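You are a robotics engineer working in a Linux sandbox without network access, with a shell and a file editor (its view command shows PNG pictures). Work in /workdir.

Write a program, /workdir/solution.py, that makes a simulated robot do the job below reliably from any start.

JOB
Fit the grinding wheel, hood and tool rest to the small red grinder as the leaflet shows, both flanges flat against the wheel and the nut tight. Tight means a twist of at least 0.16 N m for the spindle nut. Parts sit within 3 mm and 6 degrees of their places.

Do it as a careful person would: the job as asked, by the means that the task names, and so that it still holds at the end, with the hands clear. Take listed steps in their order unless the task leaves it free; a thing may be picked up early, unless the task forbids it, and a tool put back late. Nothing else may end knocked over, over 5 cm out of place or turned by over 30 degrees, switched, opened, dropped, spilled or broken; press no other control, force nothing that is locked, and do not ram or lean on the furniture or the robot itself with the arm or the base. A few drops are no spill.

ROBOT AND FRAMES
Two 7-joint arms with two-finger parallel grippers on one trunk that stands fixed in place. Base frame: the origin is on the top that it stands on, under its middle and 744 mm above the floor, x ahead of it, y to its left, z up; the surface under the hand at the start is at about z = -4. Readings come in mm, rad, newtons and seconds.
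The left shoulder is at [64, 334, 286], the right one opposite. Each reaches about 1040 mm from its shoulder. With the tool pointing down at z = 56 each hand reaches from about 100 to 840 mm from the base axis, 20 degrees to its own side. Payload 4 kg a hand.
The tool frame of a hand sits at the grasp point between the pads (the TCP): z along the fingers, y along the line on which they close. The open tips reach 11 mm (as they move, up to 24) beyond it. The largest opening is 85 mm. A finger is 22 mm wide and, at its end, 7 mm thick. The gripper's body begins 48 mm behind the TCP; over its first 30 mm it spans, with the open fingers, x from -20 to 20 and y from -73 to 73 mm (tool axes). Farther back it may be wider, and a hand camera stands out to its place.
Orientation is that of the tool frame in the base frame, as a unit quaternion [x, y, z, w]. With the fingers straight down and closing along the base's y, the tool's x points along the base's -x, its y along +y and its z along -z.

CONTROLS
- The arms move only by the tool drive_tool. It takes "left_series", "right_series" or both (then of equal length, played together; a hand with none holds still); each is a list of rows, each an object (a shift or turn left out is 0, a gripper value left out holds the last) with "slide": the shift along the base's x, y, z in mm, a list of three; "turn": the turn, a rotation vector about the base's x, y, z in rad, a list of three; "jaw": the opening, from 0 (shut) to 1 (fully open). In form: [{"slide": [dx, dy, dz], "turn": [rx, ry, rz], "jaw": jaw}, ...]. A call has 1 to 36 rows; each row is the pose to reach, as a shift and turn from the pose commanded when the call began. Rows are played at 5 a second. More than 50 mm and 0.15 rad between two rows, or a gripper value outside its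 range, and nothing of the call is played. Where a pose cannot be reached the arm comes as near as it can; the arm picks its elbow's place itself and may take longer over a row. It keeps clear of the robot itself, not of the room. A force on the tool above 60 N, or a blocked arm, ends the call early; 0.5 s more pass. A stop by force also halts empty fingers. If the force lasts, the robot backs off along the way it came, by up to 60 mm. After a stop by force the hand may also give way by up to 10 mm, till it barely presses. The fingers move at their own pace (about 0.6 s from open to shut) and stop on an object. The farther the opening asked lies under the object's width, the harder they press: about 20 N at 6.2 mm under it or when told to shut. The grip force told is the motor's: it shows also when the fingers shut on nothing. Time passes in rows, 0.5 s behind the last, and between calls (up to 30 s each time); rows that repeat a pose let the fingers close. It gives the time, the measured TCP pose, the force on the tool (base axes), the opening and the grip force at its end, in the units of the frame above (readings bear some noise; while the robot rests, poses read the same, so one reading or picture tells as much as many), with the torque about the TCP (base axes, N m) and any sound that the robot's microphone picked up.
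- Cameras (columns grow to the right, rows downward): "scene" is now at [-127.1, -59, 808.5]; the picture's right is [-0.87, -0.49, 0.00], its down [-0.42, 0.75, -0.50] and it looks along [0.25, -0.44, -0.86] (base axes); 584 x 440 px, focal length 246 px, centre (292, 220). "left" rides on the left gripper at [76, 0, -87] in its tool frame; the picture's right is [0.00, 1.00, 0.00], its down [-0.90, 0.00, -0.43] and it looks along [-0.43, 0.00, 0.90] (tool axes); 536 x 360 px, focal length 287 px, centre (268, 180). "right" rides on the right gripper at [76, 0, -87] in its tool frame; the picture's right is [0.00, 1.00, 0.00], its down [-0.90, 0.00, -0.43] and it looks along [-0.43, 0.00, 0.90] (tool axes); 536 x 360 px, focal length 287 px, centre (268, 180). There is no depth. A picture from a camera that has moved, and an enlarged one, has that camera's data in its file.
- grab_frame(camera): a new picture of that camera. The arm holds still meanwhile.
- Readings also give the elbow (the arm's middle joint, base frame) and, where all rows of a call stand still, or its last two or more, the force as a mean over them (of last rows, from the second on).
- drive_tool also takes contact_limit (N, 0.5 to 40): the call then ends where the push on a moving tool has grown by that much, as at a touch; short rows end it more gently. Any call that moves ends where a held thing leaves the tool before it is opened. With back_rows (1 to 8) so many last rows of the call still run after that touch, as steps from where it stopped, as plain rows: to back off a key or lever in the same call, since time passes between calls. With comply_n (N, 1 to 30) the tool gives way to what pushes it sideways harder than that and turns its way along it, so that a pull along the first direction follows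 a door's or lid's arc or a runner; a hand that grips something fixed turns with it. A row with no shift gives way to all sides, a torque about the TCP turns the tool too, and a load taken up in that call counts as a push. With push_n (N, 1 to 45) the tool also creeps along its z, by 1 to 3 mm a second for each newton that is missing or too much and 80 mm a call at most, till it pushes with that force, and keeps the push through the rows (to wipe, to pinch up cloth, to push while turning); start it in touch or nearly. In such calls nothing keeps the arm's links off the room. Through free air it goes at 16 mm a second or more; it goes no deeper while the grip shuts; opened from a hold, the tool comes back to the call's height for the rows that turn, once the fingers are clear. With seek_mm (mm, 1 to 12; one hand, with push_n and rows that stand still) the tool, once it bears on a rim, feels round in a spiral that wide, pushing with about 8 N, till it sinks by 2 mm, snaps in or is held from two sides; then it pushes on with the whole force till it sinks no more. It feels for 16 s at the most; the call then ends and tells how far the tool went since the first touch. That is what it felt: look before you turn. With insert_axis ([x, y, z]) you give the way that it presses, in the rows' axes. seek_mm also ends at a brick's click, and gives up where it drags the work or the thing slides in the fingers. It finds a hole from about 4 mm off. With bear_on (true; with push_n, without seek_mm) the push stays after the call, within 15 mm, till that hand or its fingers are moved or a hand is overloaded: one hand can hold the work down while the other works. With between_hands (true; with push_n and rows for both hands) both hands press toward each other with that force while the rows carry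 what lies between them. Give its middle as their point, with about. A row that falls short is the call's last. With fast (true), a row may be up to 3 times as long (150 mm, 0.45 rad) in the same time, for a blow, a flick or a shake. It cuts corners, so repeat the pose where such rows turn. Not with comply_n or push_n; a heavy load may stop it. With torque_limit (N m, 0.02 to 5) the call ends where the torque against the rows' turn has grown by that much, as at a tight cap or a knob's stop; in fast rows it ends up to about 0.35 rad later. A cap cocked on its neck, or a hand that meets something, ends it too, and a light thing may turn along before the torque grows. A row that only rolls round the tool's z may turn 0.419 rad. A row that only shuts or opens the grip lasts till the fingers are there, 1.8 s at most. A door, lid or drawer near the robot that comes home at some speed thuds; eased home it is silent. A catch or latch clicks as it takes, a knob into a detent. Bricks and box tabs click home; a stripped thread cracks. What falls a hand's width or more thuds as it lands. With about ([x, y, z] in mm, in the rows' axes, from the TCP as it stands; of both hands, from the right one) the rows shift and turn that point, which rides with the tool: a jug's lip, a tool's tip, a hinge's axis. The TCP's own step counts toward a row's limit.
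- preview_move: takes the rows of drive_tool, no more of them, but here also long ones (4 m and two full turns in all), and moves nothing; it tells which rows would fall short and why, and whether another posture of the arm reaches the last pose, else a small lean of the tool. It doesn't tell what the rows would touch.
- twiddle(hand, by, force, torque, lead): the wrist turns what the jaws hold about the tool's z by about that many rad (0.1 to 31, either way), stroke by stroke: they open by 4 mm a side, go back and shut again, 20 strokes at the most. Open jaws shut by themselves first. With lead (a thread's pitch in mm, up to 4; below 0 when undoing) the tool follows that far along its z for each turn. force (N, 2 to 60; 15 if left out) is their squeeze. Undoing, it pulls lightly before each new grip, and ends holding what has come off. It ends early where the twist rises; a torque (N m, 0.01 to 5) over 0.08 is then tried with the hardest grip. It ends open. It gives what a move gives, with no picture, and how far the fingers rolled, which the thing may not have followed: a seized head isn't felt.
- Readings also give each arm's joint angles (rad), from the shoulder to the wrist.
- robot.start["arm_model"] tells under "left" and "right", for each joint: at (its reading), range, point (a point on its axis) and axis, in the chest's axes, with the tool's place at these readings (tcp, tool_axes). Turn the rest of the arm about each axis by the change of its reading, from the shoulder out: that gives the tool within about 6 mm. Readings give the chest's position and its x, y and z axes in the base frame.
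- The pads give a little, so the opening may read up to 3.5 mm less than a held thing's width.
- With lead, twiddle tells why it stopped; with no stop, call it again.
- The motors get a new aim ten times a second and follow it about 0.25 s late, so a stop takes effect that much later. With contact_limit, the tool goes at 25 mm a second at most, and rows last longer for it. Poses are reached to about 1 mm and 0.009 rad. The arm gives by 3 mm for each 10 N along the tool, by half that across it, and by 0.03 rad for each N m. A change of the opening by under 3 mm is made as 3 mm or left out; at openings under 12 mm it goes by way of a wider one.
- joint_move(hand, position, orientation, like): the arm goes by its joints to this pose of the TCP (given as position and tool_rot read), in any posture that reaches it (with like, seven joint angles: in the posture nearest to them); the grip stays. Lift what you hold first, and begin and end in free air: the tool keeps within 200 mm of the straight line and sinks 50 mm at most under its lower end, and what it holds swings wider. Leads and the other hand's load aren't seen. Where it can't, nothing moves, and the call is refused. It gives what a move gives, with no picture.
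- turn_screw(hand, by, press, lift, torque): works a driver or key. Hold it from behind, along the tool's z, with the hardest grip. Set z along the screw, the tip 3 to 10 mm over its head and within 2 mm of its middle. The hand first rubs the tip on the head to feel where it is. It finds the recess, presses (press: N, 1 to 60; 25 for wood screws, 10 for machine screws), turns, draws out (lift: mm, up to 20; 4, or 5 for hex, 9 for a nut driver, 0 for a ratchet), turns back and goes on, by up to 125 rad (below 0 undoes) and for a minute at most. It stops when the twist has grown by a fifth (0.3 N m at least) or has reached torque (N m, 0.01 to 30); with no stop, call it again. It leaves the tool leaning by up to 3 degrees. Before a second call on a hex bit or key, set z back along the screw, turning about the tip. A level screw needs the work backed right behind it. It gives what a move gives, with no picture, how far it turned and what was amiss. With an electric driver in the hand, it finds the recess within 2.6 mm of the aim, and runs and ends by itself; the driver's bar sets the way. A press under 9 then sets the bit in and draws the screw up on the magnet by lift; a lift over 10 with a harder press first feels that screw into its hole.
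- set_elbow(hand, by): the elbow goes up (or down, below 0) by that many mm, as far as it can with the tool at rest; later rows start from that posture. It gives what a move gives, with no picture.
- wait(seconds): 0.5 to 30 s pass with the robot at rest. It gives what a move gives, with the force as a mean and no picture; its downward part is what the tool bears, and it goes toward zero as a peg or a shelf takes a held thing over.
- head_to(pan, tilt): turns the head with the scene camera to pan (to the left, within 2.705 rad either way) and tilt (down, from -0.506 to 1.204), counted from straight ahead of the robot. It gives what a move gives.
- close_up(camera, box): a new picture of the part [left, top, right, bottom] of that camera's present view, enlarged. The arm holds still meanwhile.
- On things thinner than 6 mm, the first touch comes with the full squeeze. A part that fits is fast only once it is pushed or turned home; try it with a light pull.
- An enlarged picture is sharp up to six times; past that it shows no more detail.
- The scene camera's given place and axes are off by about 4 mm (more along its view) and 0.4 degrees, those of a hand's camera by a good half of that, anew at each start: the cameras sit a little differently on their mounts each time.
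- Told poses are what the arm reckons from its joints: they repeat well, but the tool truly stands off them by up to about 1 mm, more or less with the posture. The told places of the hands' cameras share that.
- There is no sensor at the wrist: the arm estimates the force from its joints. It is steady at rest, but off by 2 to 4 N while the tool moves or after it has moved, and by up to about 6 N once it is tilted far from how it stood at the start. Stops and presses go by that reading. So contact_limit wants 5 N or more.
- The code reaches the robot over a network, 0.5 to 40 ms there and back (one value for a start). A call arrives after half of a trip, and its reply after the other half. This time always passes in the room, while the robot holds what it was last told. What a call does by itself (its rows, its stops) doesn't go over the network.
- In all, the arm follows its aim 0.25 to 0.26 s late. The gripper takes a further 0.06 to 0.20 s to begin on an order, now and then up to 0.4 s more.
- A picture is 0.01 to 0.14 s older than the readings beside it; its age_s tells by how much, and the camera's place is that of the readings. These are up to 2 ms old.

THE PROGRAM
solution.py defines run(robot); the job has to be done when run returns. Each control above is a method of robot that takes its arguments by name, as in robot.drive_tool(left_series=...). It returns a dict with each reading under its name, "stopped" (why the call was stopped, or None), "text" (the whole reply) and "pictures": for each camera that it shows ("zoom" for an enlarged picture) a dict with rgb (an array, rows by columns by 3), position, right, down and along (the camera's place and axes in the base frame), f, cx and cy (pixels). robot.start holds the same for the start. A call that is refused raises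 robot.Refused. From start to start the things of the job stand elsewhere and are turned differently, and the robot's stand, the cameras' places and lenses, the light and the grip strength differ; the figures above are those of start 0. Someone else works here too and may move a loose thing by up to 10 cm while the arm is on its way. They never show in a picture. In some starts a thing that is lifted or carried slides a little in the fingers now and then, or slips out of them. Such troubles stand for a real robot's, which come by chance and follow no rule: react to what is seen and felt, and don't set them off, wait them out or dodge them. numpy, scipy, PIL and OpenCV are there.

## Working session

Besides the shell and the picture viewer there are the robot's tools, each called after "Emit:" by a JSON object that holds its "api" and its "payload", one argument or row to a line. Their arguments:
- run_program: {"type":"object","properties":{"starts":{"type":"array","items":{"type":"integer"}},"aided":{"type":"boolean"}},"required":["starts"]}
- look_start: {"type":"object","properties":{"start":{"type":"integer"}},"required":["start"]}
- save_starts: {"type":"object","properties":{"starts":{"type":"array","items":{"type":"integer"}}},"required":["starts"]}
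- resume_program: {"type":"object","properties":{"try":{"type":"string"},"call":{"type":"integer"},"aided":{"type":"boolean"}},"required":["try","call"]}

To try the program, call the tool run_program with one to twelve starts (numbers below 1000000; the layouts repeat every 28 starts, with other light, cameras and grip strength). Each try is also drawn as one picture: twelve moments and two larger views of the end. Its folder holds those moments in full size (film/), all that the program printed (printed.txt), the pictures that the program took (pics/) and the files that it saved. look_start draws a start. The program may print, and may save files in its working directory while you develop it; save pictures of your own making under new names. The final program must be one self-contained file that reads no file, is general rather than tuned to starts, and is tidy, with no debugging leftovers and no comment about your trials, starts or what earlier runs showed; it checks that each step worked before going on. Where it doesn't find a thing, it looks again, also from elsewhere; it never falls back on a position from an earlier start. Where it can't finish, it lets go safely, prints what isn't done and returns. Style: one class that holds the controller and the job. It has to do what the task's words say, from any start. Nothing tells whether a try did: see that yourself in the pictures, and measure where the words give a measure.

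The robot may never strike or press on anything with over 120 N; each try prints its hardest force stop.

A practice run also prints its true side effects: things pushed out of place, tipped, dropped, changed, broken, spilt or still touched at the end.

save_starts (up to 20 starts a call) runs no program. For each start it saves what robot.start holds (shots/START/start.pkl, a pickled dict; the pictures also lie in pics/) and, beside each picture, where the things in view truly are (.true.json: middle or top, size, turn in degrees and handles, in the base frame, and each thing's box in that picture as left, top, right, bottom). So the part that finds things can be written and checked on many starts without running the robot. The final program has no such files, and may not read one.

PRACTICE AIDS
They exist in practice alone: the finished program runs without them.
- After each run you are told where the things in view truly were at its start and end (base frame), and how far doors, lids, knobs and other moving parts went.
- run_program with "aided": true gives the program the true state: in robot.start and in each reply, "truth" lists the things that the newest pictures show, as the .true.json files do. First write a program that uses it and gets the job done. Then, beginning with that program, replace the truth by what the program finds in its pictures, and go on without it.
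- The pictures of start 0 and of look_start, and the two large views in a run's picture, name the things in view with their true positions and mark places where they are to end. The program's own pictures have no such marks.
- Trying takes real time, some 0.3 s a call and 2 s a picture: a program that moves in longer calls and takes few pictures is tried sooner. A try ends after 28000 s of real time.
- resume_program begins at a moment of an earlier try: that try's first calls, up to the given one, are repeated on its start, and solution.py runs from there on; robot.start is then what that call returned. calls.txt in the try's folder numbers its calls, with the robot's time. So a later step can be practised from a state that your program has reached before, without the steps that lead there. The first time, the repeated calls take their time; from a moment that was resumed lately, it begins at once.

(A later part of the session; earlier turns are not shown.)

```bash
cd /workdir && wc -l src/*.py && cat src/g_job.py
```

```text
   81 src/a_geom.py
  115 src/b_shape.py
  112 src/c_kit.py
  260 src/d_vision.py
  106 src/e_arm.py
  105 src/f_grasp.py
  765 src/g_job.py
 1544 total
# ---------------------------------------------------------------- the job

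COMPASS = np.array([(np.cos(angle), np.sin(angle)) for angle in np.arange(16) * np.pi / 8])
COARSE, FINE = (5, 3, 2, 1.2, 0.7, 0.4), (2, 1.3, 0.8, 0.5, 0.3, 0.15)
IMPOSSIBLE, GENTLE, TIGHT = 9, 14, 0.16
Held = collections.namedtuple("Held", "name pose width")


class Trouble(Exception):
    """A step did not work."""


class Lost(Trouble):
    """A thing is nowhere to be found."""


class Fitter:
    """Drives the robot, keeps track of where things are, and does the job."""

    def __init__(self, robot):
        self.robot, self.state = robot, robot.start
        self.hand, self.parked, self.held = HANDS[0], set(), None
        self.aim = {hand: self.tool(hand) for hand in HANDS}
        self.shoulder = {hand: np.array([*robot.start["arm_model"][hand]["point"][0][:2], 0])
                         + robot.start["chest position"] for hand in HANDS}
        self.home = {hand: polar(self.shoulder[hand], self.aim[hand], 0)[0] for hand in HANDS}
        self.lens = {hand: inverse(self.aim[hand]) @ view_of(robot.start["pictures"][hand])["camera"]
                     for hand in HANDS}
        self.mount = {camera: np.eye(4) for camera in (*HANDS, "scene")}
        self.size, self.bench, self.racked = 1.0, -4.0, list(STACK)
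        self.things = {"bench": (BENCH, shift(z=self.bench)), "trunk": (TRUNK, np.eye(4))}
        self.open_room, self.bare = np.zeros(len(COMPASS)), []
        for hand in HANDS:
            self.things[hand] = (COLUMN, shift(*self.shoulder[hand][:2]) @ turn(-np.pi / 2 * Y))
            self.note_open([self.shoulder[hand], self.aim[hand][:3, 3], -200 * X])

    # ------------------------------------------------------------ moving

    def call(self, control, **arguments):
        try:
            reply = getattr(self.robot, control)(**arguments)
        except self.robot.Refused as refusal:
            raise Trouble(f"{control} was refused: {refusal}") from refusal
        if "right_position" in reply:
            self.state = reply
        return reply

    def tool(self, hand=None):
        hand = hand or self.hand
        return pose_of(self.state[hand + "_position"], Rotation.from_quat(self.state[hand + "_tool_rot"]).as_matrix())

    def reading(self, name):
        return np.array(self.state[f"{self.hand}_{name}"])

    def lag(self):
        """The shift and turn by which the tool stands off its aim."""
        return difference(self.aim[self.hand], self.tool())

    def play(self, poses, opening=None, **feeling):
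        """Drives the working hand through the poses. Only a move that feels its way may end early."""
        jaw = {} if opening is None else {"jaw": float(min(opening / FULL_OPENING, 1))}
        for first in range(0, len(poses), 36):
            steps = [difference(self.aim[self.hand], pose) for pose in poses[first:first + 36]]
            rows = [{"slide": slide.tolist(), "turn": spin.tolist(), **jaw} for slide, spin in steps]
            stopped = self.call("drive_tool", **{self.hand + "_series": rows}, **feeling)["stopped"]
            self.aim[self.hand] = self.tool() if stopped else nudged(self.aim[self.hand], *steps[-1])
            if self.held and abs(self.reading("gripper_width") - self.held.width) > 1.5:
                self.held = self.held._replace(width=self.reading("gripper_width"))
                raise Trouble(f"the {self.held.name} has slipped")
            if stopped and not feeling:
                raise Trouble(stopped)
            if stopped:
                return

    def move(self, goal, step=40, **options):
        """Drives the working hand to the goal in a straight line, by so many mm a row."""
        start = self.aim[self.hand]
        slide, spin = difference(start, goal)
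        count = int(max(np.linalg.norm(slide), 290 * np.linalg.norm(spin)) / step) + 1
        self.play([nudged(start, slide * k / count, spin * k / count) for k in range(1, count + 1)], **options)

    def slide(self, way, **options):
        self.move(nudged(self.aim[self.hand], way), **options)

    def jaw(self, opening):
        self.play([self.aim[self.hand]], opening)

    def by_joints(self, goal, joints):
        stopped = self.call("joint_move", hand=self.hand, position=goal[:3, 3].tolist(),
                            orientation=Rotation.from_matrix(goal[:3, :3]).as_quat().tolist(),
                            like=(joints * JOINT_SIGNS[self.hand]).tolist())["stopped"]
        self.aim[self.hand] = self.tool() if stopped else goal
        if stopped:
            raise Trouble(stopped)

    def posture(self, course):
        """Joint angles for the first pose of a course, with the upper arm not rolled over."""
        joints = strain(self.shoulder[self.hand], np.array([course]))[1][0]
        if abs(joints[2]) > np.pi / 2:
            joints[:3] = wrap(joints[0] + np.pi), -joints[1], wrap(joints[2] + np.pi)
        return joints

    def travel(self, course, opening=None):
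        """Takes the working hand up, round its shoulder and down to the first pose of a course."""
        shoulder, goal, joints = self.shoulder[self.hand], course[0], self.posture(course)
        last_joint = self.reading("joint angles")[6] * JOINT_SIGNS[self.hand][6]
        ends = [(self.aim[self.hand], last_joint), (goal, joints[6])]

        def arc(level, hump, sag, count):
            start, end = (polar(shoulder, shift(z=max(level - pose[2, 3], 0)) @ pose, last) for pose, last in ends)
            values, bow = np.linspace(start, end, count), np.sin(np.linspace(0, np.pi, count))
            values[:, 1] *= 1 - sag * bow
            values[:, 2] += hump * bow
            return [from_polar(shoulder, row) for row in values]

        shapes = np.array(list(itertools.product(np.geomspace(80, 480, 12), (0, 130), (0, 0.25, -0.3))))
        arcs = np.array([arc(*shape, 14) for shape in shapes])
        crowding = self.crowding(arcs, hand_balls(self.held.width if self.held else FULL_OPENING) + (0, 0, 0, 6, 15))
        if self.held:
            load = carry(self.held.pose, PARTS[self.held.name].model["edge"][::5, :3])
            crowding += self.crowding(shift(z=-20) @ arcs, np.column_stack([load, np.full((len(load), 2), 6)]))
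        stretch = strain(shoulder, arcs.reshape(-1, 1, 4, 4))[0].reshape(len(arcs), -1)
        shape = shapes[np.argmin(crowding.max(1) + crowding.mean(1) + 0.3 * stretch.mean(1)
                                 + np.abs(shapes) @ (0.002, 0.002, 0.2))]
        step = GENTLE if self.held else 40
        strides = np.linalg.norm([difference(*pair) for pair in itertools.pairwise(arc(*shape, 21))], axis=2)
        poses = arc(*shape, int(20 * (strides * (1, 300)).max() / step) + 2)
        self.move(poses[0], step)
        self.play(poses[1:], opening)
        self.arrive(self.posture([poses[-1], *course]))
        self.move(goal, step)
        self.arrive(joints)

    def arrive(self, joints):
        """Finishes by the joints a move through free air that fell short."""
        slide, spin = self.lag()
        if np.linalg.norm(slide) > 2.2 or np.linalg.norm(spin) > 0.03:
            self.by_joints(self.aim[self.hand], joints)

    def park(self):
        """Folds the working arm up over its column, on the side where it began."""
        base = shift(*self.shoulder[self.hand]) @ turn(self.home[self.hand] * Z)
        if self.parked or self.aim[self.hand][2, 3] < 300:
            self.travel([base @ shift(360, 0, 120) @ DOWN])
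        self.by_joints(base @ shift(z=UPPER_ARM) @ turn(0.3 * Y) @ shift(z=FOREARM) @ turn(1.8 * Y)
                       @ shift(z=HAND) @ ABOUT_FACE, np.array([self.home[self.hand], 0, 0, 0.3, 0, 1.8, 0]))
        self.parked.add(self.hand)

    def use(self, hand):
        """Makes this hand the working one, with the other out of the way."""
        if hand != self.hand and self.hand not in self.parked:
            self.park()
        self.hand = hand
        if hand in self.parked:
            ready = shift(*self.shoulder[hand]) @ turn(self.home[hand] * Z) @ shift(360, 0, 120) @ DOWN
            try:
                self.by_joints(ready, self.posture([ready]))
            except Trouble:
                self.move(ready)
            self.parked.remove(hand)

    # ------------------------------------------------------------ keeping clear

    def note_open(self, points):
        """Widens the part of the room that is known to be free of walls."""
        self.open_room = np.maximum(self.open_room, (np.array(points)[:, :2] @ COMPASS.T).max(0) + 110)

    def room(self, points, enough=np.inf, skip=()):
        """How far points are from the nearest thing."""
        return functools.reduce(np.minimum, (gaps(*thing, points, enough)
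                                             for name, thing in self.things.items() if name not in skip))

    def crowding(self, tools, balls, skip=()):
        """A cost for each tool pose, by how near the balls that it carries come to anything."""
        points = balls[:, :3] @ np.swapaxes(tools[..., :3, :3], -1, -2) + tools[..., None, :3, 3]
        radii, wanted = balls[:, 3:].T
        large = radii >= radii.max() / 2
        beyond = (points[..., large, :2] @ COMPASS.T - self.open_room).max(-1) + radii[large]
        return (squeeze(self.room(points, radii + wanted, skip) - radii, wanted).max(-1)
                + (beyond.max(-1).clip(0) / 80) ** 2)

    def effort(self, courses, widths, skip=()):
        """The cost of each course for each hand, with the fingers at these openings."""
        courses = np.array(courses)
        balls = np.unique(np.vstack([hand_balls(width) for width in widths]), axis=0)
        crowding = self.crowding(courses, balls, skip).max(1)
        return np.array([strain(self.shoulder[hand], courses)[0] + crowding for hand in HANDS])

    def choose(self, costs):
        """Takes up the hand with the cheapest option, and returns that option's number."""
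        costs = costs + [[0.4 * (hand in self.parked)] for hand in HANDS]
        side, option = np.unravel_index(costs.argmin(), costs.shape)
        if costs[side, option] > IMPOSSIBLE:
            raise Trouble("neither hand gets there")
        self.use(HANDS[side])
        return option

    # ------------------------------------------------------------ looking

    def picture(self, camera=None, box=None):
        camera = camera or self.hand
        screens = [thing for name, thing in self.things.items() if name not in ("bench", "trunk")]
        if camera in HANDS:
            screens += [self.things["trunk"], (fingers(self.state[camera + "_gripper_width"]), self.tool(camera))]
        if box is None:
            picture = self.call("grab_frame", camera=camera)["pictures"][camera]
        else:
            picture = self.call("close_up", camera=camera, box=box)["pictures"]["zoom"]
        return dict(view_of(picture, self.mount[camera], screens), source=camera)

    def blank_view(self):
        """The working hand's camera as it stands now, for choosing a close-up without a new picture."""
        return dict(view_of(self.robot.start["pictures"][self.hand]), source=self.hand,
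                    camera=self.tool() @ self.lens[self.hand] @ self.mount[self.hand])

    def enlarge(self, view, points, margin):
        """A close-up, from where the view was taken, of these points and margin mm round them."""
        frame = np.array(view["rgb"].shape[1::-1])
        pixels = project(view, points)
        margin *= view["f"] / np.linalg.norm(np.mean(points, 0) - view["camera"][:3, 3])
        low, high = (pixels.min(0) - margin).clip(0, frame), (pixels.max(0) + margin).clip(0, frame)
        extent = frame * np.clip(((high - low) / frame).max(), 0.2, 1)
        corner = ((low + high - extent) / 2).clip(0, frame - extent)
        return self.picture(view["source"], [int(edge) for edge in (*corner, *(corner + extent))])

    def calibrate(self):
        """Finds how the working hand's camera sits on its mount, from where it sees the fingers."""
        shots = []
        for opening, box in ((30, [148, 160, 388, 320]), (FULL_OPENING, None)):
            self.jaw(opening)
            view = dict(self.picture(box=box), screens=())
            shots.append((view, fingers(float(self.reading("gripper_width"))), self.tool()))

        def mount(values):
            return shift(*values[:3]) @ shift(z=110) @ turn(values[3:]) @ shift(z=-110)

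        def attempt(guess):
            values, counts = fit(lambda trial: [(dict(view, camera=view["camera"] @ guess @ mount(trial)), *rest)
                                                for view, *rest in shots], (3, 3, 4, 0.002, 0.002, 0.004), (3, *FINE))
            return share(counts), guess @ mount(values)

        guesses = [shift(z=along) for along in (-4, 4)]
        self.mount[self.hand] = self.mount[self.hand] @ best_of(map(attempt, guesses))[1]

    def look_at(self, target, distance, earlier=(), lowest=0):
        """Brings a hand camera to where it sees the target, away from the earlier views if it can."""
        ways = [(0, 0)] + list(itertools.product((0.3, 0.6), np.arange(8) * np.pi / 4))
        cameras = np.array([shift(*target) @ turn(bearing * Z) @ turn(tilt * Y) @ shift(z=distance)
                            @ turn(spin * Z) @ DOWN @ turn(-0.08 * X)
                            for tilt, bearing in ways for spin in np.arange(12) * np.pi / 6])
        eyes, tools = cameras[:, :3, 3], cameras @ inverse(self.lens[self.hand])
        round_it = target + 0.25 * distance * np.column_stack([COMPASS, np.zeros(len(COMPASS))])
        tall = [thing for name, thing in self.things.items() if name in (*HANDS, "trunk") or "leaflet" in name]
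        unseen = np.repeat([np.any([hidden(model, carry(inverse(pose), round_it), carry(inverse(pose), eye))
                                    for model, pose in tall], 0).mean() for eye in eyes[::12]], 12)
        costs = self.effort(tools[:, None], [FULL_OPENING]) + 3 * unseen + 3 * (1 - unit(eyes - target)[:, 2])
        costs += 1 + tools[:, 2, 2] + ((lowest - tools[:, 2, 3]).clip(0) / 15) ** 2
        costs += [0.1 * np.linalg.norm(tools[:, :3, 0] - self.aim[hand][:3, 0], axis=1) for hand in HANDS]
        for view in earlier:
            costs += 2 * np.exp(8 * (unit(eyes - target) @ unit(view["camera"][:3, 3] - target) - 1))
        self.travel([tools[self.choose(costs)]], FULL_OPENING)
        view = self.picture()
        self.bare.append(bare_places(view, self.bench))
        return view

    def views_of(self, places, distance):
        """Yields views of the bench at these places, as far as a hand gets there."""
        views = []
        for place in places:
            centre = np.array([*place[:2], self.bench + 30])
            try:
                views.append(self.look_at(centre, distance, views, lowest=self.bench + distance - 110))
< truncated lines 282-480 >
...rray([self.way_in(name)[0] @ turn(roll * X) for roll in (ROLLS if name in STACK else [0])])
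        own = np.add.outer([0.4 * (hand in self.parked) for hand in HANDS], [way.cost for way in ways])[:, None]
        take = self.ease(name, starts, ways, after=APPROACH) + own
        put = self.ease(name, goals, ways, before=self.stages(name))
        costs = take.min(1, keepdims=True) + put
        final = np.isfinite(costs).any()
        if not final:
            goals = self.resting_poses(name, starts[0, :3, 3])
            onward = put.min(1, keepdims=True) + own
            between = self.ease(name, goals, ways, after=APPROACH[::2],
                                useful=np.isfinite(take).any((0, 1)) | (onward < onward.min() + 2).any((0, 1)))
            remaining = (between + onward).min((0, 2)).clip(None, IMPOSSIBLE)
            costs = take.min(1, keepdims=True) + between + remaining[:, None]
        side, goal, way = np.unravel_index(costs.argmin(), costs.shape)
        if np.isinf(costs.min()):
            raise Trouble(f"neither hand can take the {name} to its place")
        return Plan(HANDS[side], ways[way], starts[take[side, :, way].argmin()], goals[goal], final)

    # ------------------------------------------------------------ taking and leaving a part

    def sight(self, name, pose, spread, axes=np.eye(3)):
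        """Looks closely at a part that should be near this pose, and returns its pose."""
        model, pose = PARTS[name].model, rigid(pose) @ sized(self.size)
        zoom = self.enlarge(self.blank_view(), carry(pose, model["edge"][:, :3]), 14)
        confirmed, pose = best_of(refine([zoom], [(model, ALONE)], pose, spread, blurs, axes)
                                  for blurs in ((3, *FINE), FINE[2:]))
        if confirmed < 0.4:
            raise Trouble(f"the {name} is not where it should be")
        self.things[name] = (model, pose)
        return pose

    def take(self, name, plan):
        """Goes to a part, looks at it on the way down, grips it and lifts it clear."""
        self.use(plan.hand)
        pose, grasp = plan.start, plan.grasp
        self.travel(pose @ grasp.tool @ APPROACH, FULL_OPENING)
        spread = (3, 3, 0, 0, 0, 0.04, 0.004) if name in self.racked else (2, 2, 0.2, 0.005, 0.005, 0.04, 0)
        for _ in range(2):
            pose = self.sight(name, pose, spread)
            self.move(rigid(pose) @ grasp.tool @ APPROACH[1], opening=grasp.width + PLAY)
        goal = rigid(pose) @ grasp.tool
        self.move(goal, contact_limit=8)
        if np.linalg.norm(difference(self.tool(), goal)[0]) > 2.5:
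            raise Trouble(f"the fingers do not get round the {name}")
        self.jaw(0)
        width = self.reading("gripper_width")
        if abs(width - grasp.width) > min(4, 0.7 * grasp.width):
            raise Trouble(f"the fingers missed the {name}")
        held = inverse(self.tool()) @ pose
        self.held = Held(name, shift(y=inverse(grasp.tool)[1, 3] - held[1, 3]) @ held, width)
        self.forget(name)
        if self.on_spindle(pose) and name in STACK:
            self.slide(difference(pose, self.stages(name)[0] @ self.way_in(name)[0])[0], step=4)
        else:
            self.slide(32 * (unit(pose[:3, 2]) if name == "hood" and upright(pose) else Z), step=8)

    def forget(self, name):
        """Strikes a part off the map, and returns its last pose."""
        self.racked = [part for part in self.racked if part != name]
        return self.things.pop(name)[1]

    def set_down(self, goal):
        """Brings the held part to a pose on the bench."""
        tool = goal @ inverse(rigid(self.held.pose))
        self.travel([shift(z=30) @ tool, tool])
        self.move(shift(z=-1.5) @ tool, step=2, contact_limit=7)

    def let_go(self):
        """Opens the fingers a little and draws the hand back along them."""
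        if self.held:
            self.things[self.held.name] = (PARTS[self.held.name].model, self.tool() @ self.held.pose)
            self.held = None
        self.move(self.tool())
        self.jaw(self.reading("gripper_width") + PLAY)
        self.move(self.aim[self.hand] @ APPROACH[1], step=10)

    def free_hand(self):
        """Leaves what the hand still holds where it cannot fall, and draws the hand back."""
        for _ in range(3):
            try:
                if self.held and self.reading("gripper_width") > 1 and not (
                        self.held.name in STACK and self.on_spindle(self.tool() @ self.held.pose)):
                    name, pose, width = self.held
                    goals = self.resting_poses(name, self.tool()[:3, 3])
                    costs = self.ease(name, goals, [Grasp(inverse(rigid(pose)), float(width), 0)], after=APPROACH)
                    self.set_down(goals[costs[HANDS.index(self.hand)].argmin()])
                return self.let_go()
            except Trouble as trouble:
                print(trouble)

    # ------------------------------------------------------------ fitting a part

    def measure_held(self):
        """Measures, in the same pictures, how the part has slid or swung in the fingers and where the grinder is."""
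        name, tool = self.held.name, self.tool()
        model, guess = PARTS[name].model, tool @ self.held.pose
        wide = self.picture()
        views = [wide, self.enlarge(wide, carry(guess, model["edge"][:, :3]), 20)]
        pads = tool @ shift(z=tip_reach(self.held.width) - 7) @ turn(np.arctan2(-tool[2, 0], -tool[2, 2]) * Y)
        members = [(model, inverse(pads) @ guess)]
        slid = best_of(refine(views[1:], members, pads @ shift(z=slip) @ turn(swing * Y),
                              (0.05, 0.3, 2, 0.01, 0.05, 0.005, 0.01), FINE, pads[:3, :3])
                       for slip in range(0, 28, 4) for swing in ([0] if name in STACK else (0, -0.15, 0.15)))
        firm = refine(views[1:], members, pads, (0.03, 0.3, 0.03, 0.005, 0.0005, 0.002, 0.01), FINE[2:], pads[:3, :3])
        confirmed, moved = slid if slid[0] > firm[0] + 0.05 else firm
        pose = rigid(moved) @ members[0][1]
        if confirmed < 0.3:
            raise Trouble(f"the {name} does not show in the fingers")
        self.held = self.held._replace(pose=inverse(tool) @ pose)
        for view in views:
            view["screens"].append((model, pose))
        self.remeasure_grinder(views)

    def remeasure_grinder(self, views):
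        confirmed, pose = refine(views, [(GRINDER, ALONE)], self.things["grinder"][1],
                                 (0.5, 0.5, 0, 0, 0, 0.001, 0), FINE)
        if confirmed > 0.3:
            self.things["grinder"] = (GRINDER, pose)

    def push_home(self, home, way, margin):
        """Pushes the held part on, and lets the hand feel round where it catches.
        Tells whether it got within margin of home."""
        def short():
            return difference(home, self.tool())[0] @ way

        for _ in range(5):
            self.slide((margin - 3 - short()) * way, step=2, contact_limit=9)
            self.move(nudged(self.tool(), -5 * way), step=2)
            if short() > margin and self.lag()[0] @ way > 2.2:
                self.play([self.tool()] * 5, push_n=10, seek_mm=5, insert_axis=(-way).tolist())
            if short() < margin:
                return True
        return False

    def ease_on_wheel(self, home, way):
        """The wheel would tip in the fingers under a push, so it circles lightly against the bush."""
        against = nudged(home, (PARTS["wheel"].width * self.size - 6) * way)
        self.move(against, step=3)
        self.play([nudged(against, 2.6 * np.sin(angle / 6) * (np.cos(angle) * Z + np.sin(angle) * np.cross(way, Z)))
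                   for angle in np.linspace(0, 6 * np.pi, 30)])
        self.move(nudged(home, -2 * way), step=2)
        return True

    def start_thread(self, way):
        """Turns the nut onto the thread, and tells by a light pull whether it has taken."""
        self.slide(-3.5 * way, step=2)
        self.play([self.round_spindle(-0.12 * k) @ self.aim[self.hand] for k in range(1, 6)])
        self.move(nudged(self.tool(), 5 * way), step=2)
        return self.lag()[0] @ way < -2.5

    def insert(self, name, goal):
        """Brings the held part to its seat."""
        rolled = inverse(self.way_in(name)[0]) @ goal
        self.travel(self.stages(name) @ goal @ inverse(rigid(self.held.pose)))
        for _ in range(3):
            self.measure_held()
            seat, way, gate = self.way_in(name)
            home = seat @ rolled @ inverse(rigid(self.held.pose))
            self.move(nudged(home, (gate + 4) * way), GENTLE)
            if name == "wheel":
                done = self.ease_on_wheel(home, way)
            elif name == "nut":
                done = self.push_home(home, way, gate - 4.5) and self.start_thread(way)
            else:
                done = self.push_home(home, way, 3)
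            if done:
                return
            self.slide((gate + 10 - difference(home, self.tool())[0] @ way) * way, step=4)
        raise Trouble(f"the {name} does not go to its seat")

    def off_seat(self, name):
        """How far, in mm and rad, a part that is in view stands from its seat."""
        seat, way, _ = self.way_in(name)
        out = difference(seat, self.things[name][1])[0] @ way
        spread = (1, 0.2, 0.1, 0, 0.01, 0.01, 0) if name in STACK else (1, 1, 1, 0.02, 0.02, 0.02, 0)
        pose = self.sight(name, nudged(seat, out * way), spread, seat[:3, :3])
        middle = shift(*self.size * PARTS[name].model["middle"])
        return np.linalg.norm(difference(seat @ middle, rigid(pose) @ middle), axis=1)

    # ------------------------------------------------------------ tightening the nut

    def twist(self):
        """The torque on the tool about the spindle, in N m."""
        spindle = self.at_grinder()
        lever = (self.tool()[:3, 3] - spindle[:3, 3]) / 1000
        return spindle[:3, 0] @ (self.reading("torque") + np.cross(lever, self.reading("contact_force")))

    def reach_nut(self):
        """Puts the open fingers round the nut, and returns the poses of a stroke that turns it."""
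        seat, width = self.way_in("nut")[0], PARTS["nut"].width * self.size
        options = [(shift(x=out) @ turn(lean * Y) @ side @ DOWN @ shift(z=over - tip_reach(width)),
                    np.linspace(middle + sweep / 2, middle - sweep / 2, int(sweep / 0.14) + 2),
                    out / 10 + 2 * lean ** 2 + 0.5 * (side is ABOUT_FACE) - sweep + middle ** 2 - over / 20)
                   for out, over in ((4, 8), (8, 8)) for lean in (0, 0.2, 0.4) for side in (ALONE, ABOUT_FACE)
                   for sweep in (1.2, 0.8, 0.5) for middle in (0, -0.3, 0.3, -0.6, 0.6)]
        courses = [[*(seat @ turn(rolls[0] * X) @ tool @ APPROACH[1:]),
                    *(seat @ turn(roll * X) @ tool for roll in (rolls.mean(), rolls[-1]))] for tool, rolls, _ in options]
        choice = self.choose(self.effort(courses, (width, width + PLAY), ["nut"]) + [cost for *_, cost in options])
        tool, rolls, _ = options[choice]
        self.travel(courses[choice], FULL_OPENING)
        self.remeasure_grinder([self.picture()])
        stroke = [self.way_in("nut")[0] @ turn(roll * X) @ tool for roll in rolls]
        self.move(stroke[0], GENTLE, opening=width + PLAY)
        return stroke

    def turn_nut(self, stroke, push):
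        """Grips, turns, opens and goes back. Returns the twist that the grip bore at the stroke's end."""
        self.jaw(0)
        self.play([nudged(pose, -push * self.way_in("nut")[1]) for pose in stroke[1:]])
        loaded = self.twist()
        self.jaw(PARTS["nut"].width * self.size + PLAY)
        twist = loaded - self.twist()
        self.play(stroke[-2::-1])
        return twist

    def tighten(self):
        """Turns the nut down till it is seen to go no farther, and the twist is over what is asked."""
        stroke = self.reach_nut()
        gap, stalled = self.off_seat("nut")[0], []
        while len(stalled) < 5:
            rows, twists = 0, []
            while rows < 22:
                part = stroke[:4 + len(twists)] if gap < 3 and (stalled or max(twists, default=0) > 0.25) else stroke
                twists.append(self.turn_nut(part, 1 if gap < 6 else 3))
                rows += len(part) - 1
            before = self.things["nut"][1]
            gap = self.off_seat("nut")[0]
            advance = difference(self.things["nut"][1], before)[0] @ self.way_in("nut")[1]
            stalled = [] if advance > 0.35 else [*stalled, twists]
            if len(stalled) > 1 and gap < 3 and np.percentile(np.hstack(stalled), 67) > 1.25 * TIGHT:
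                return self.move(self.aim[self.hand] @ APPROACH[1], step=10)
        raise Trouble("the nut does not come tight")

    # ------------------------------------------------------------ the whole job

    def recover(self, name):
        """Empties the hand and looks for a part afresh, outward from where it last was."""
        self.free_hand()
        if self.held:
            raise Trouble(f"the {name} cannot be put down")
        last = self.forget(name)
        middle = carry(last, PARTS[name].model["middle"])[:2]
        rings = [middle + radius * way for radius, every in ((170, 4), (360, 2)) for way in COMPASS[::every]]
        self.locate(name, [middle, middle, *rings], [last])

    def advance(self, name):
        """Takes a part one step toward its seat. Tells whether it is fitted then."""
        if name != "nut" or not self.on_spindle(self.things[name][1]):
            plan = self.plan(name)
            self.take(name, plan)
            if not plan.final:
                self.set_down(plan.goal)
                self.let_go()
                return False
            self.insert(name, plan.goal)
            self.let_go()
        if name == "nut":
            self.tighten()
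        self.jaw(FULL_OPENING)
        distance, angle = self.off_seat(name)
        if distance > (7 if name in STACK[:-1] else 3.5) or angle > 0.1:
            raise Trouble(f"the {name} is off its seat")
        return True

    def fit_part(self, name):
        amiss = False
        for _ in range(9):
            try:
                if amiss:
                    self.recover(name)
                amiss = False
                if self.advance(name):
                    return
            except Lost:
                raise
            except Trouble as trouble:
                print(trouble)
                amiss = True
        raise Trouble(f"the {name} cannot be fitted")

    def work(self):
        left = list(PARTS)
        try:
            self.survey()
            while left:
                self.fit_part(left[0])
                left.pop(0)
            self.look_at(self.at_grinder(SOCKET_X)[:3, 3], 300)
        except Trouble as trouble:
            print(f"{trouble}; not fitted: {', '.join(left) or 'nothing'}")
            self.free_hand()


def run(robot):
    Fitter(robot).work()
```

```bash
cd /workdir && cat src/a_geom.py src/b_shape.py src/c_kit.py
```

```text
"""Fits the grinding wheel, the hood and the tool rest to the small grinder.

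Things are found by laying edge models of them over the hand cameras' pictures.
Lengths are in mm and angles in rad. A pose is a 4 x 4 matrix; that of a part of
the kit also carries the kit's size, which is measured on the grinder.
"""
import collections
import functools
import itertools

import cv2
import numpy as np
from scipy.spatial.transform import Rotation

X, Y, Z = np.eye(3)
HANDS = ("right", "left")


# ---------------------------------------------------------------- poses

def unit(v):
    return v / np.maximum(np.linalg.norm(v, axis=-1, keepdims=True), 1e-12)


def wrap(angle):
    return (angle + np.pi) % (2 * np.pi) - np.pi


def pose_of(place=(0, 0, 0), axes=np.eye(3)):
    pose = np.eye(4)
    pose[:3, :3], pose[:3, 3] = axes, place
    return pose


def shift(x=0.0, y=0.0, z=0.0):
    return pose_of((x, y, z))


def turn(vector):
    return pose_of(axes=cv2.Rodrigues(np.array(vector, float))[0])


def sized(size):
    return pose_of(axes=size * np.eye(3))


def rigid(pose):
    """The pose without its size."""
    return pose_of(pose[:3, 3], unit(pose[:3, :3].T).T)


def carry(pose, points):
    return np.asarray(points, float) @ pose[:3, :3].T + pose[:3, 3]


def inverse(pose):
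    return np.linalg.inv(pose)


def heading(pose):
    return np.arctan2(pose[1, 0], pose[0, 0])


def upright(pose):
    return rigid(pose)[2, 2] > 0.98


def difference(start, goal):
    """The shift and the rotation vector, in base axes, that lead from one pose to another."""
    spin = rigid(goal)[:3, :3] @ rigid(start)[:3, :3].T
    return goal[:3, 3] - start[:3, 3], Rotation.from_matrix(spin).as_rotvec()


def nudged(pose, slide, spin=(0, 0, 0)):
    """The pose shifted, and turned about its own origin, in base axes."""
    return pose_of(pose[:3, 3] + slide, turn(spin)[:3, :3] @ pose[:3, :3])


ALONE, DOWN, ABOUT_FACE = np.eye(4), turn(np.pi * X), turn(np.pi * Z)


# ---------------------------------------------------------------- edge models
# A model is made of pieces: "edge" rows are points with their tangents, "flank" rows lie on
# a surface round the x axis, "paint" rows are points whose colour differs from the bench's by
# one of the tints, a "solid" is a convex body that hides things and stands in the way, and
# "corner" rows bound the solids.

TINTS = {"red": (3.3, -3.3, 0), "green": (-3.3, 3.3, 0), "grey": (-4, 0, 4), "yellow": (0, 4, -4),
         "pale": (0.8, 0.8, 0.8)}
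COATS = [*TINTS, "printed"]


def line(start, end, step):
    start, end = np.array(start, float), np.array(end, float)
    count = max(1, int(np.linalg.norm(end - start) / step + 0.43))
    points = start + np.outer((np.arange(count) + 0.5) / count, end - start)
    return [("edge", np.hstack([points, np.tile(unit(end - start), (count, 1))]))]


def loop(corners, step):
    return [piece for a, b in zip(corners, corners[1:] + corners[:1]) for piece in line(a, b, step)]


def oblong(x, y, z, half_x, half_y, step):
    return loop([(x + i * half_x, y + j * half_y, z) for i, j in ((1, 1), (-1, 1), (-1, -1), (1, -1))], step)


def paint(coat, *coordinates):
    return [("paint", np.array(list(itertools.product(*coordinates, [COATS.index(coat)])), float))]


def ring(x, radius, step, span=(0, 2 * np.pi)):
    count = max(8, int(radius * (span[1] - span[0]) / step))
    angle = span[0] + (np.arange(count) + 0.5) / count * (span[1] - span[0])
    cos, sin, zero = np.cos(angle), np.sin(angle), np.zeros(count)
    return [("edge", np.stack([zero + x, radius * cos, radius * sin, zero, -sin, cos], 1))]


def block(low, high):
    planes = np.column_stack([np.vstack([-np.eye(3), np.eye(3)]), np.r_[np.negative(low), high]])
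    return [("solid", planes), ("corner", np.array([low, high]))]


def box(low, high, step):
    pieces = block(low, high)
    for corner in itertools.product((0, 1), repeat=3):
        for axis in np.flatnonzero(np.array(corner) == 0):
            start = np.where(corner, high, low).astype(float)
            pieces += line(start, start + np.eye(3)[axis] * (high[axis] - low[axis]), step)
    return pieces


def drum(x0, r0, x1, r1):
    angle = np.arange(24) * np.pi / 12
    slope, radius = (r1 - r0) / (x1 - x0), max(r0, r1)
    sides = np.stack([np.full(24, -slope), np.cos(angle), np.sin(angle),
                      np.full(24, r0 - slope * x0 - 0.009 * radius)], 1) / np.hypot(1, slope)
    return [("solid", np.vstack([sides, [-1, 0, 0, -x0], [1, 0, 0, x1]])),
            ("corner", np.array([(x0, -radius, -radius), (x1, radius, radius)]))]


def cone(x0, r0, x1, r1, step):
    count = max(1, int(np.hypot(x1 - x0, r1 - r0) / step + 0.43))
    rows = [(x0 + t * (x1 - x0), r0 + t * (r1 - r0), (r1 - r0) / (x1 - x0), side)
            for t in (np.arange(count) + 0.5) / count for side in (-1, 1)]
    return [("flank", np.array(rows))] + drum(x0, r0, x1, r1)


def disc(x0, x1, radius, step):
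    return cone(x0, radius, x1, radius, step) + ring(x0, radius, step) + ring(x1, radius, step)


def model_of(pieces):
    def rows(kind, width):
        return np.vstack([np.zeros((0, width))] + [data for name, data in pieces if name == kind])
    corners = np.vstack([rows("corner", 3), rows("edge", 6)[:, :3]])
    return {"edge": rows("edge", 6), "flank": rows("flank", 4), "paint": rows("paint", 4),
            "solid": [data for name, data in pieces if name == "solid"],
            "middle": (corners.min(0) + corners.max(0)) / 2, "half": np.ptp(corners, axis=0) / 2}


def gaps(model, pose, points, enough=np.inf):
    """How far points in the base frame are, at least, from the model's solids; roughly where it is enough."""
    local, size = carry(inverse(pose), points), np.linalg.norm(pose[:3, 0])
    apart = functools.reduce(np.maximum, np.moveaxis(np.abs(local - model["middle"]) - model["half"], -1, 0))
    near = apart * size < enough
    local = local[near].T
    apart[near] = np.maximum(apart[near], np.min([(planes[:, :3] @ local - planes[:, 3:]).max(0)
                                                  for planes in model["solid"]], 0))
    return apart * size


def hidden(model, points, eye):
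    """Which points the model's solids hide from the eye, all in the model's frame."""
    covered = np.zeros(len(points), bool)
    for planes in model["solid"]:
        out = points @ planes[:, :3].T - planes[:, 3] + 0.05
        rate = (eye - points) @ planes[:, :3].T
        cross = -out / np.where(np.abs(rate) < 1e-9, 1e-9, rate)
        enter = np.where(rate <= -1e-9, cross, 0).max(1).clip(0)
        covered |= enter < np.where(rate > -1e-9, cross, 1).min(1).clip(None, 1)
    return covered


def outline(model, eye):
    """Points and tangents of the edges that the eye sees, in the model's frame."""
    x, radius, slope, side = model["flank"].T
    cos = (radius + slope * (eye[0] - x)) / max(np.hypot(eye[1], eye[2]), 1e-6)
    angle = np.arctan2(eye[2], eye[1]) + side * np.arccos(cos.clip(-1, 1))
    flank = np.stack([x, radius * np.cos(angle), radius * np.sin(angle),
                      np.ones_like(x), slope * np.cos(angle), slope * np.sin(angle)], 1)
    rows = np.vstack([model["edge"], flank[np.abs(cos) < 0.98]])
    rows = rows[~hidden(model, rows[:, :3], eye)]
    return rows[:, :3], rows[:, 3:]


# ---------------------------------------------------------------- the kit, at its nominal size
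# The grinder's frame has its origin in the spindle's shoulder, x out along the spindle and z up.
# Every part's frame lies parallel to it once the part is fitted.

SPINDLE_HEIGHT, THREAD_START, SPINDLE_END, PITCH = 99.0, 64.5, 67.3, 1.75
SOCKET_X, SOCKET_Y, SOCKET_TOP, PEG_DEPTH, PLATE_TOP, BOARD = 32.0, 82.5, -31.5, 23.0, -93.0, 9.0


def grinder_model():
    pieces = cone(0, 6.35, 48, 6.35, 2) + ring(48, 6.35, 1.5) + drum(48, 6.35, THREAD_START, 6.35)
    pieces += cone(THREAD_START, 5, SPINDLE_END, 5, 1) + ring(SPINDLE_END, 5, 1) + disc(-12, 0, 9.5, 2)
    pieces += cone(-26, 22.1, -12, 19.05, 2) + ring(-12, 19.05, 3) + ring(-26, 22.1, 3)
    pieces += cone(-39.5, 46, -26, 22.1, 5) + drum(-48, 50.2, -39.5, 46)
    pieces += cone(-190, 50.2, -48, 50.2, 6) + drum(-208, 35, -190, 50.2)
    pieces += block((-170, -39, PLATE_TOP), (-60, 39, -30)) + block((-28, -8, 22), (-12, 8, 40))
    for y in (-SOCKET_Y, SOCKET_Y):
        pieces += box((SOCKET_X - 11, y - 11, PLATE_TOP), (SOCKET_X + 11, y + 11, SOCKET_TOP), 3)
        pieces += oblong(SOCKET_X, y, SOCKET_TOP, 7.7, 7.7, 2)
    pieces += oblong(-75.75, 0, PLATE_TOP, 135.25, 94.8, 6)
    pieces += block((-211, -94.8, -SPINDLE_HEIGHT), (59.5, 94.8, PLATE_TOP))
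    pieces += paint("red", (-180, -140, -100, -55), (-30, 30), [0]) + paint("red", [-20], [0], [0])
    return model_of(pieces + paint("grey", (10, 50), (-55, 0, 55), [PLATE_TOP]))


def bored(pieces, faces, bore):
    return model_of(pieces + ring(faces[0], bore, 1.2) + ring(faces[1], bore, 1.2))


def flange_model(hub_side):
    pieces = disc(-2.5, 2.5, 24, 2) + disc(*sorted((2.5 * hub_side, 7.5 * hub_side)), 12.1, 1.5)
    return bored(pieces + paint("yellow", [0], (-12, 12), (-12, 12)), (-2.5 * hub_side, 7.5 * hub_side), 7.3)


def hood_model():
    span = (0.012, 2.176)
    pieces = ring(-16, 74, 3, span) + ring(16, 74, 3, span) + ring(-16, 56.8, 3, span)
    for angle in span:
        out = np.array([0, np.cos(angle), np.sin(angle)])
        pieces += line(74 * out - 16 * X, 74 * out + 16 * X, 2) + line(74 * out - 16 * X, 57 * out - 16 * X, 3)
    cuts = np.linspace(*span, 17)
    for start, end in zip(cuts, cuts[1:]):
        out = np.array([0, np.cos((start + end) / 2), np.sin((start + end) / 2)])
        pieces += paint("red", [0], [73 * out[1]], [73 * out[2]])
        for inner, x in ((71, 16), (57.1, -14)):
            pieces.append(("solid", np.array([
                [*out, 73.75], [*-out, -inner], [-1, 0, 0, 16], [1, 0, 0, x],
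                [0, np.sin(start), -np.cos(start), 0.04], [0, -np.sin(end), np.cos(end), 0.04]])))
    return model_of(pieces + box((-6, SOCKET_Y - 6, -54.5), (6, SOCKET_Y + 6, 13), 3))


def rest_model():
    profile = [(-16, -10), (16, -10), (16, 0), (-13.2, 0), (-13.2, 4.8), (-16, 4.8)]
    pieces = block((-24, -16, -10), (24, 16, 0)) + block((-24, -16, 0), (24, -13.2, 4.8))
    for x in (-24, 24):
        pieces += loop([(x, *corner) for corner in profile], 2)
    for corner in profile:
        pieces += line((-24, *corner), (24, *corner), 2)
    return model_of(pieces + box((-6, -5.5, -53), (6, 6.5, -9), 2) + paint("grey", (-17, 0, 17), (-9, 9), [-5]))


def leaflet_model():
    pieces = loop([(-210, -96, 2), (210, -96, 2), (210, 51, 265), (-210, 51, 265)], 12)
    for rise in np.linspace(0.1, 0.8, 5):
        pieces += paint("printed", np.linspace(-170, 170, 5), [147 * rise - 96], [265 * rise])
        pieces += paint("pale", (-203, 203), [147 * rise - 96], [265 * rise])
    (_, planes), corners = block((-210, -96, 0), (210, 96, 265))
    return model_of(pieces + [("solid", np.vstack([planes, [0, -0.873, 0.488, 84.7]])), corners])


GRINDER = grinder_model()
COLLAR = bored(disc(-6.75, 6.75, 11.5, 1.2) + paint("grey", [0], (-6, 6), (-6, 6)), (-6.75, 6.75), 7.3)
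BUSH = bored(disc(-7, 7, 9.8, 1.2) + ring(-7.8, 9, 1.2) + ring(7.8, 9, 1.2) + drum(-7.8, 9, 7.8, 9)
             + paint("green", [0], (-5, 5), (-5, 5)), (-7.8, 7.8), 7.3)
NUT = bored(cone(-5.5, 16.8, 5.5, 16.8, 1.5) + ring(-6.5, 15.8, 1.5) + ring(6.5, 15.8, 1.5)
            + drum(-6.5, 15.8, 6.5, 15.8) + paint("grey", [0], (-8, 8), (-8, 8)), (-6.5, 6.5), 6.25)
WHEEL = bored(cone(-8, 62.3, 8, 62.3, 1.2) + ring(-8, 62.3, 4) + ring(8, 62.3, 4)
              + paint("pale", [0], (-37, 37), (-37, 37)), (-8, 8), 10.5)
HOLDER = model_of(box((-75, -40, 0), (75, 40, BOARD), 4) + box((-61, -11, BOARD), (-39, 11, 34), 3)
                  + box((39, -11, BOARD), (61, 11, 34), 3))
LEAFLET = leaflet_model()

# A part: its model, where it sits on the grinder, how wide it is between the fingers, and for those
# that go on the spindle their radius, their faces and their pocket (middle, half length, half width, top).
Part = collections.namedtuple("Part", "model seat width radius faces pocket", defaults=[None] * 3)
PARTS = {
    "collar": Part(COLLAR, (6.75, 0, 0), 23, 11.5, (-6.75, 6.75), (-124.3, 11.3, 14, 13.8)),
    "inner flange": Part(flange_model(-1), (21, 0, 0), 48, 24, (-7.5, 2.5), (-79.9, 7, 24, 19)),
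    "bush": Part(BUSH, (31.3, 0, 0), 19.6, 9.8, (-7.8, 7.8), (-35, 12.1, 12.6, 13.1)),
    "wheel": Part(WHEEL, (31.5, 0, 0), 16, 62.5, (-8, 8), (115.5, 12.5, 53, 32)),
    "outer flange": Part(flange_model(1), (42.5, 0, 0), 48, 24, (-2.5, 7.5), (15.2, 7, 24, 19)),
    "nut": Part(NUT, (57, 0, 0), 34, 17, (-6.5, 6.5), (60.5, 11.1, 18.1, 15.7)),
    "hood": Part(hood_model(), (SOCKET_X, 0, 0), 32),
    "tool rest": Part(rest_model(), (SOCKET_X, -SOCKET_Y - 0.5, -1.5), 48),
}
STACK = [name for name, part in PARTS.items() if part.pocket]


def rack_model():
    pieces = box((-150, -55, 0), (150, 55, BOARD), 8)
    pieces += paint("yellow", np.linspace(-135, 135, 6), (-42, 42), [BOARD])
    for x, half_x, half_y, top in (PARTS[name].pocket for name in STACK):
        pieces += oblong(x, 0, top, half_x, half_y, 6) + block((x - half_x, -half_y, 0), (x + half_x, half_y, top))
    return model_of(pieces)


def in_rack(name):
    return shift(PARTS[name].pocket[0], 0, BOARD + PARTS[name].radius)


RACK = rack_model()
```

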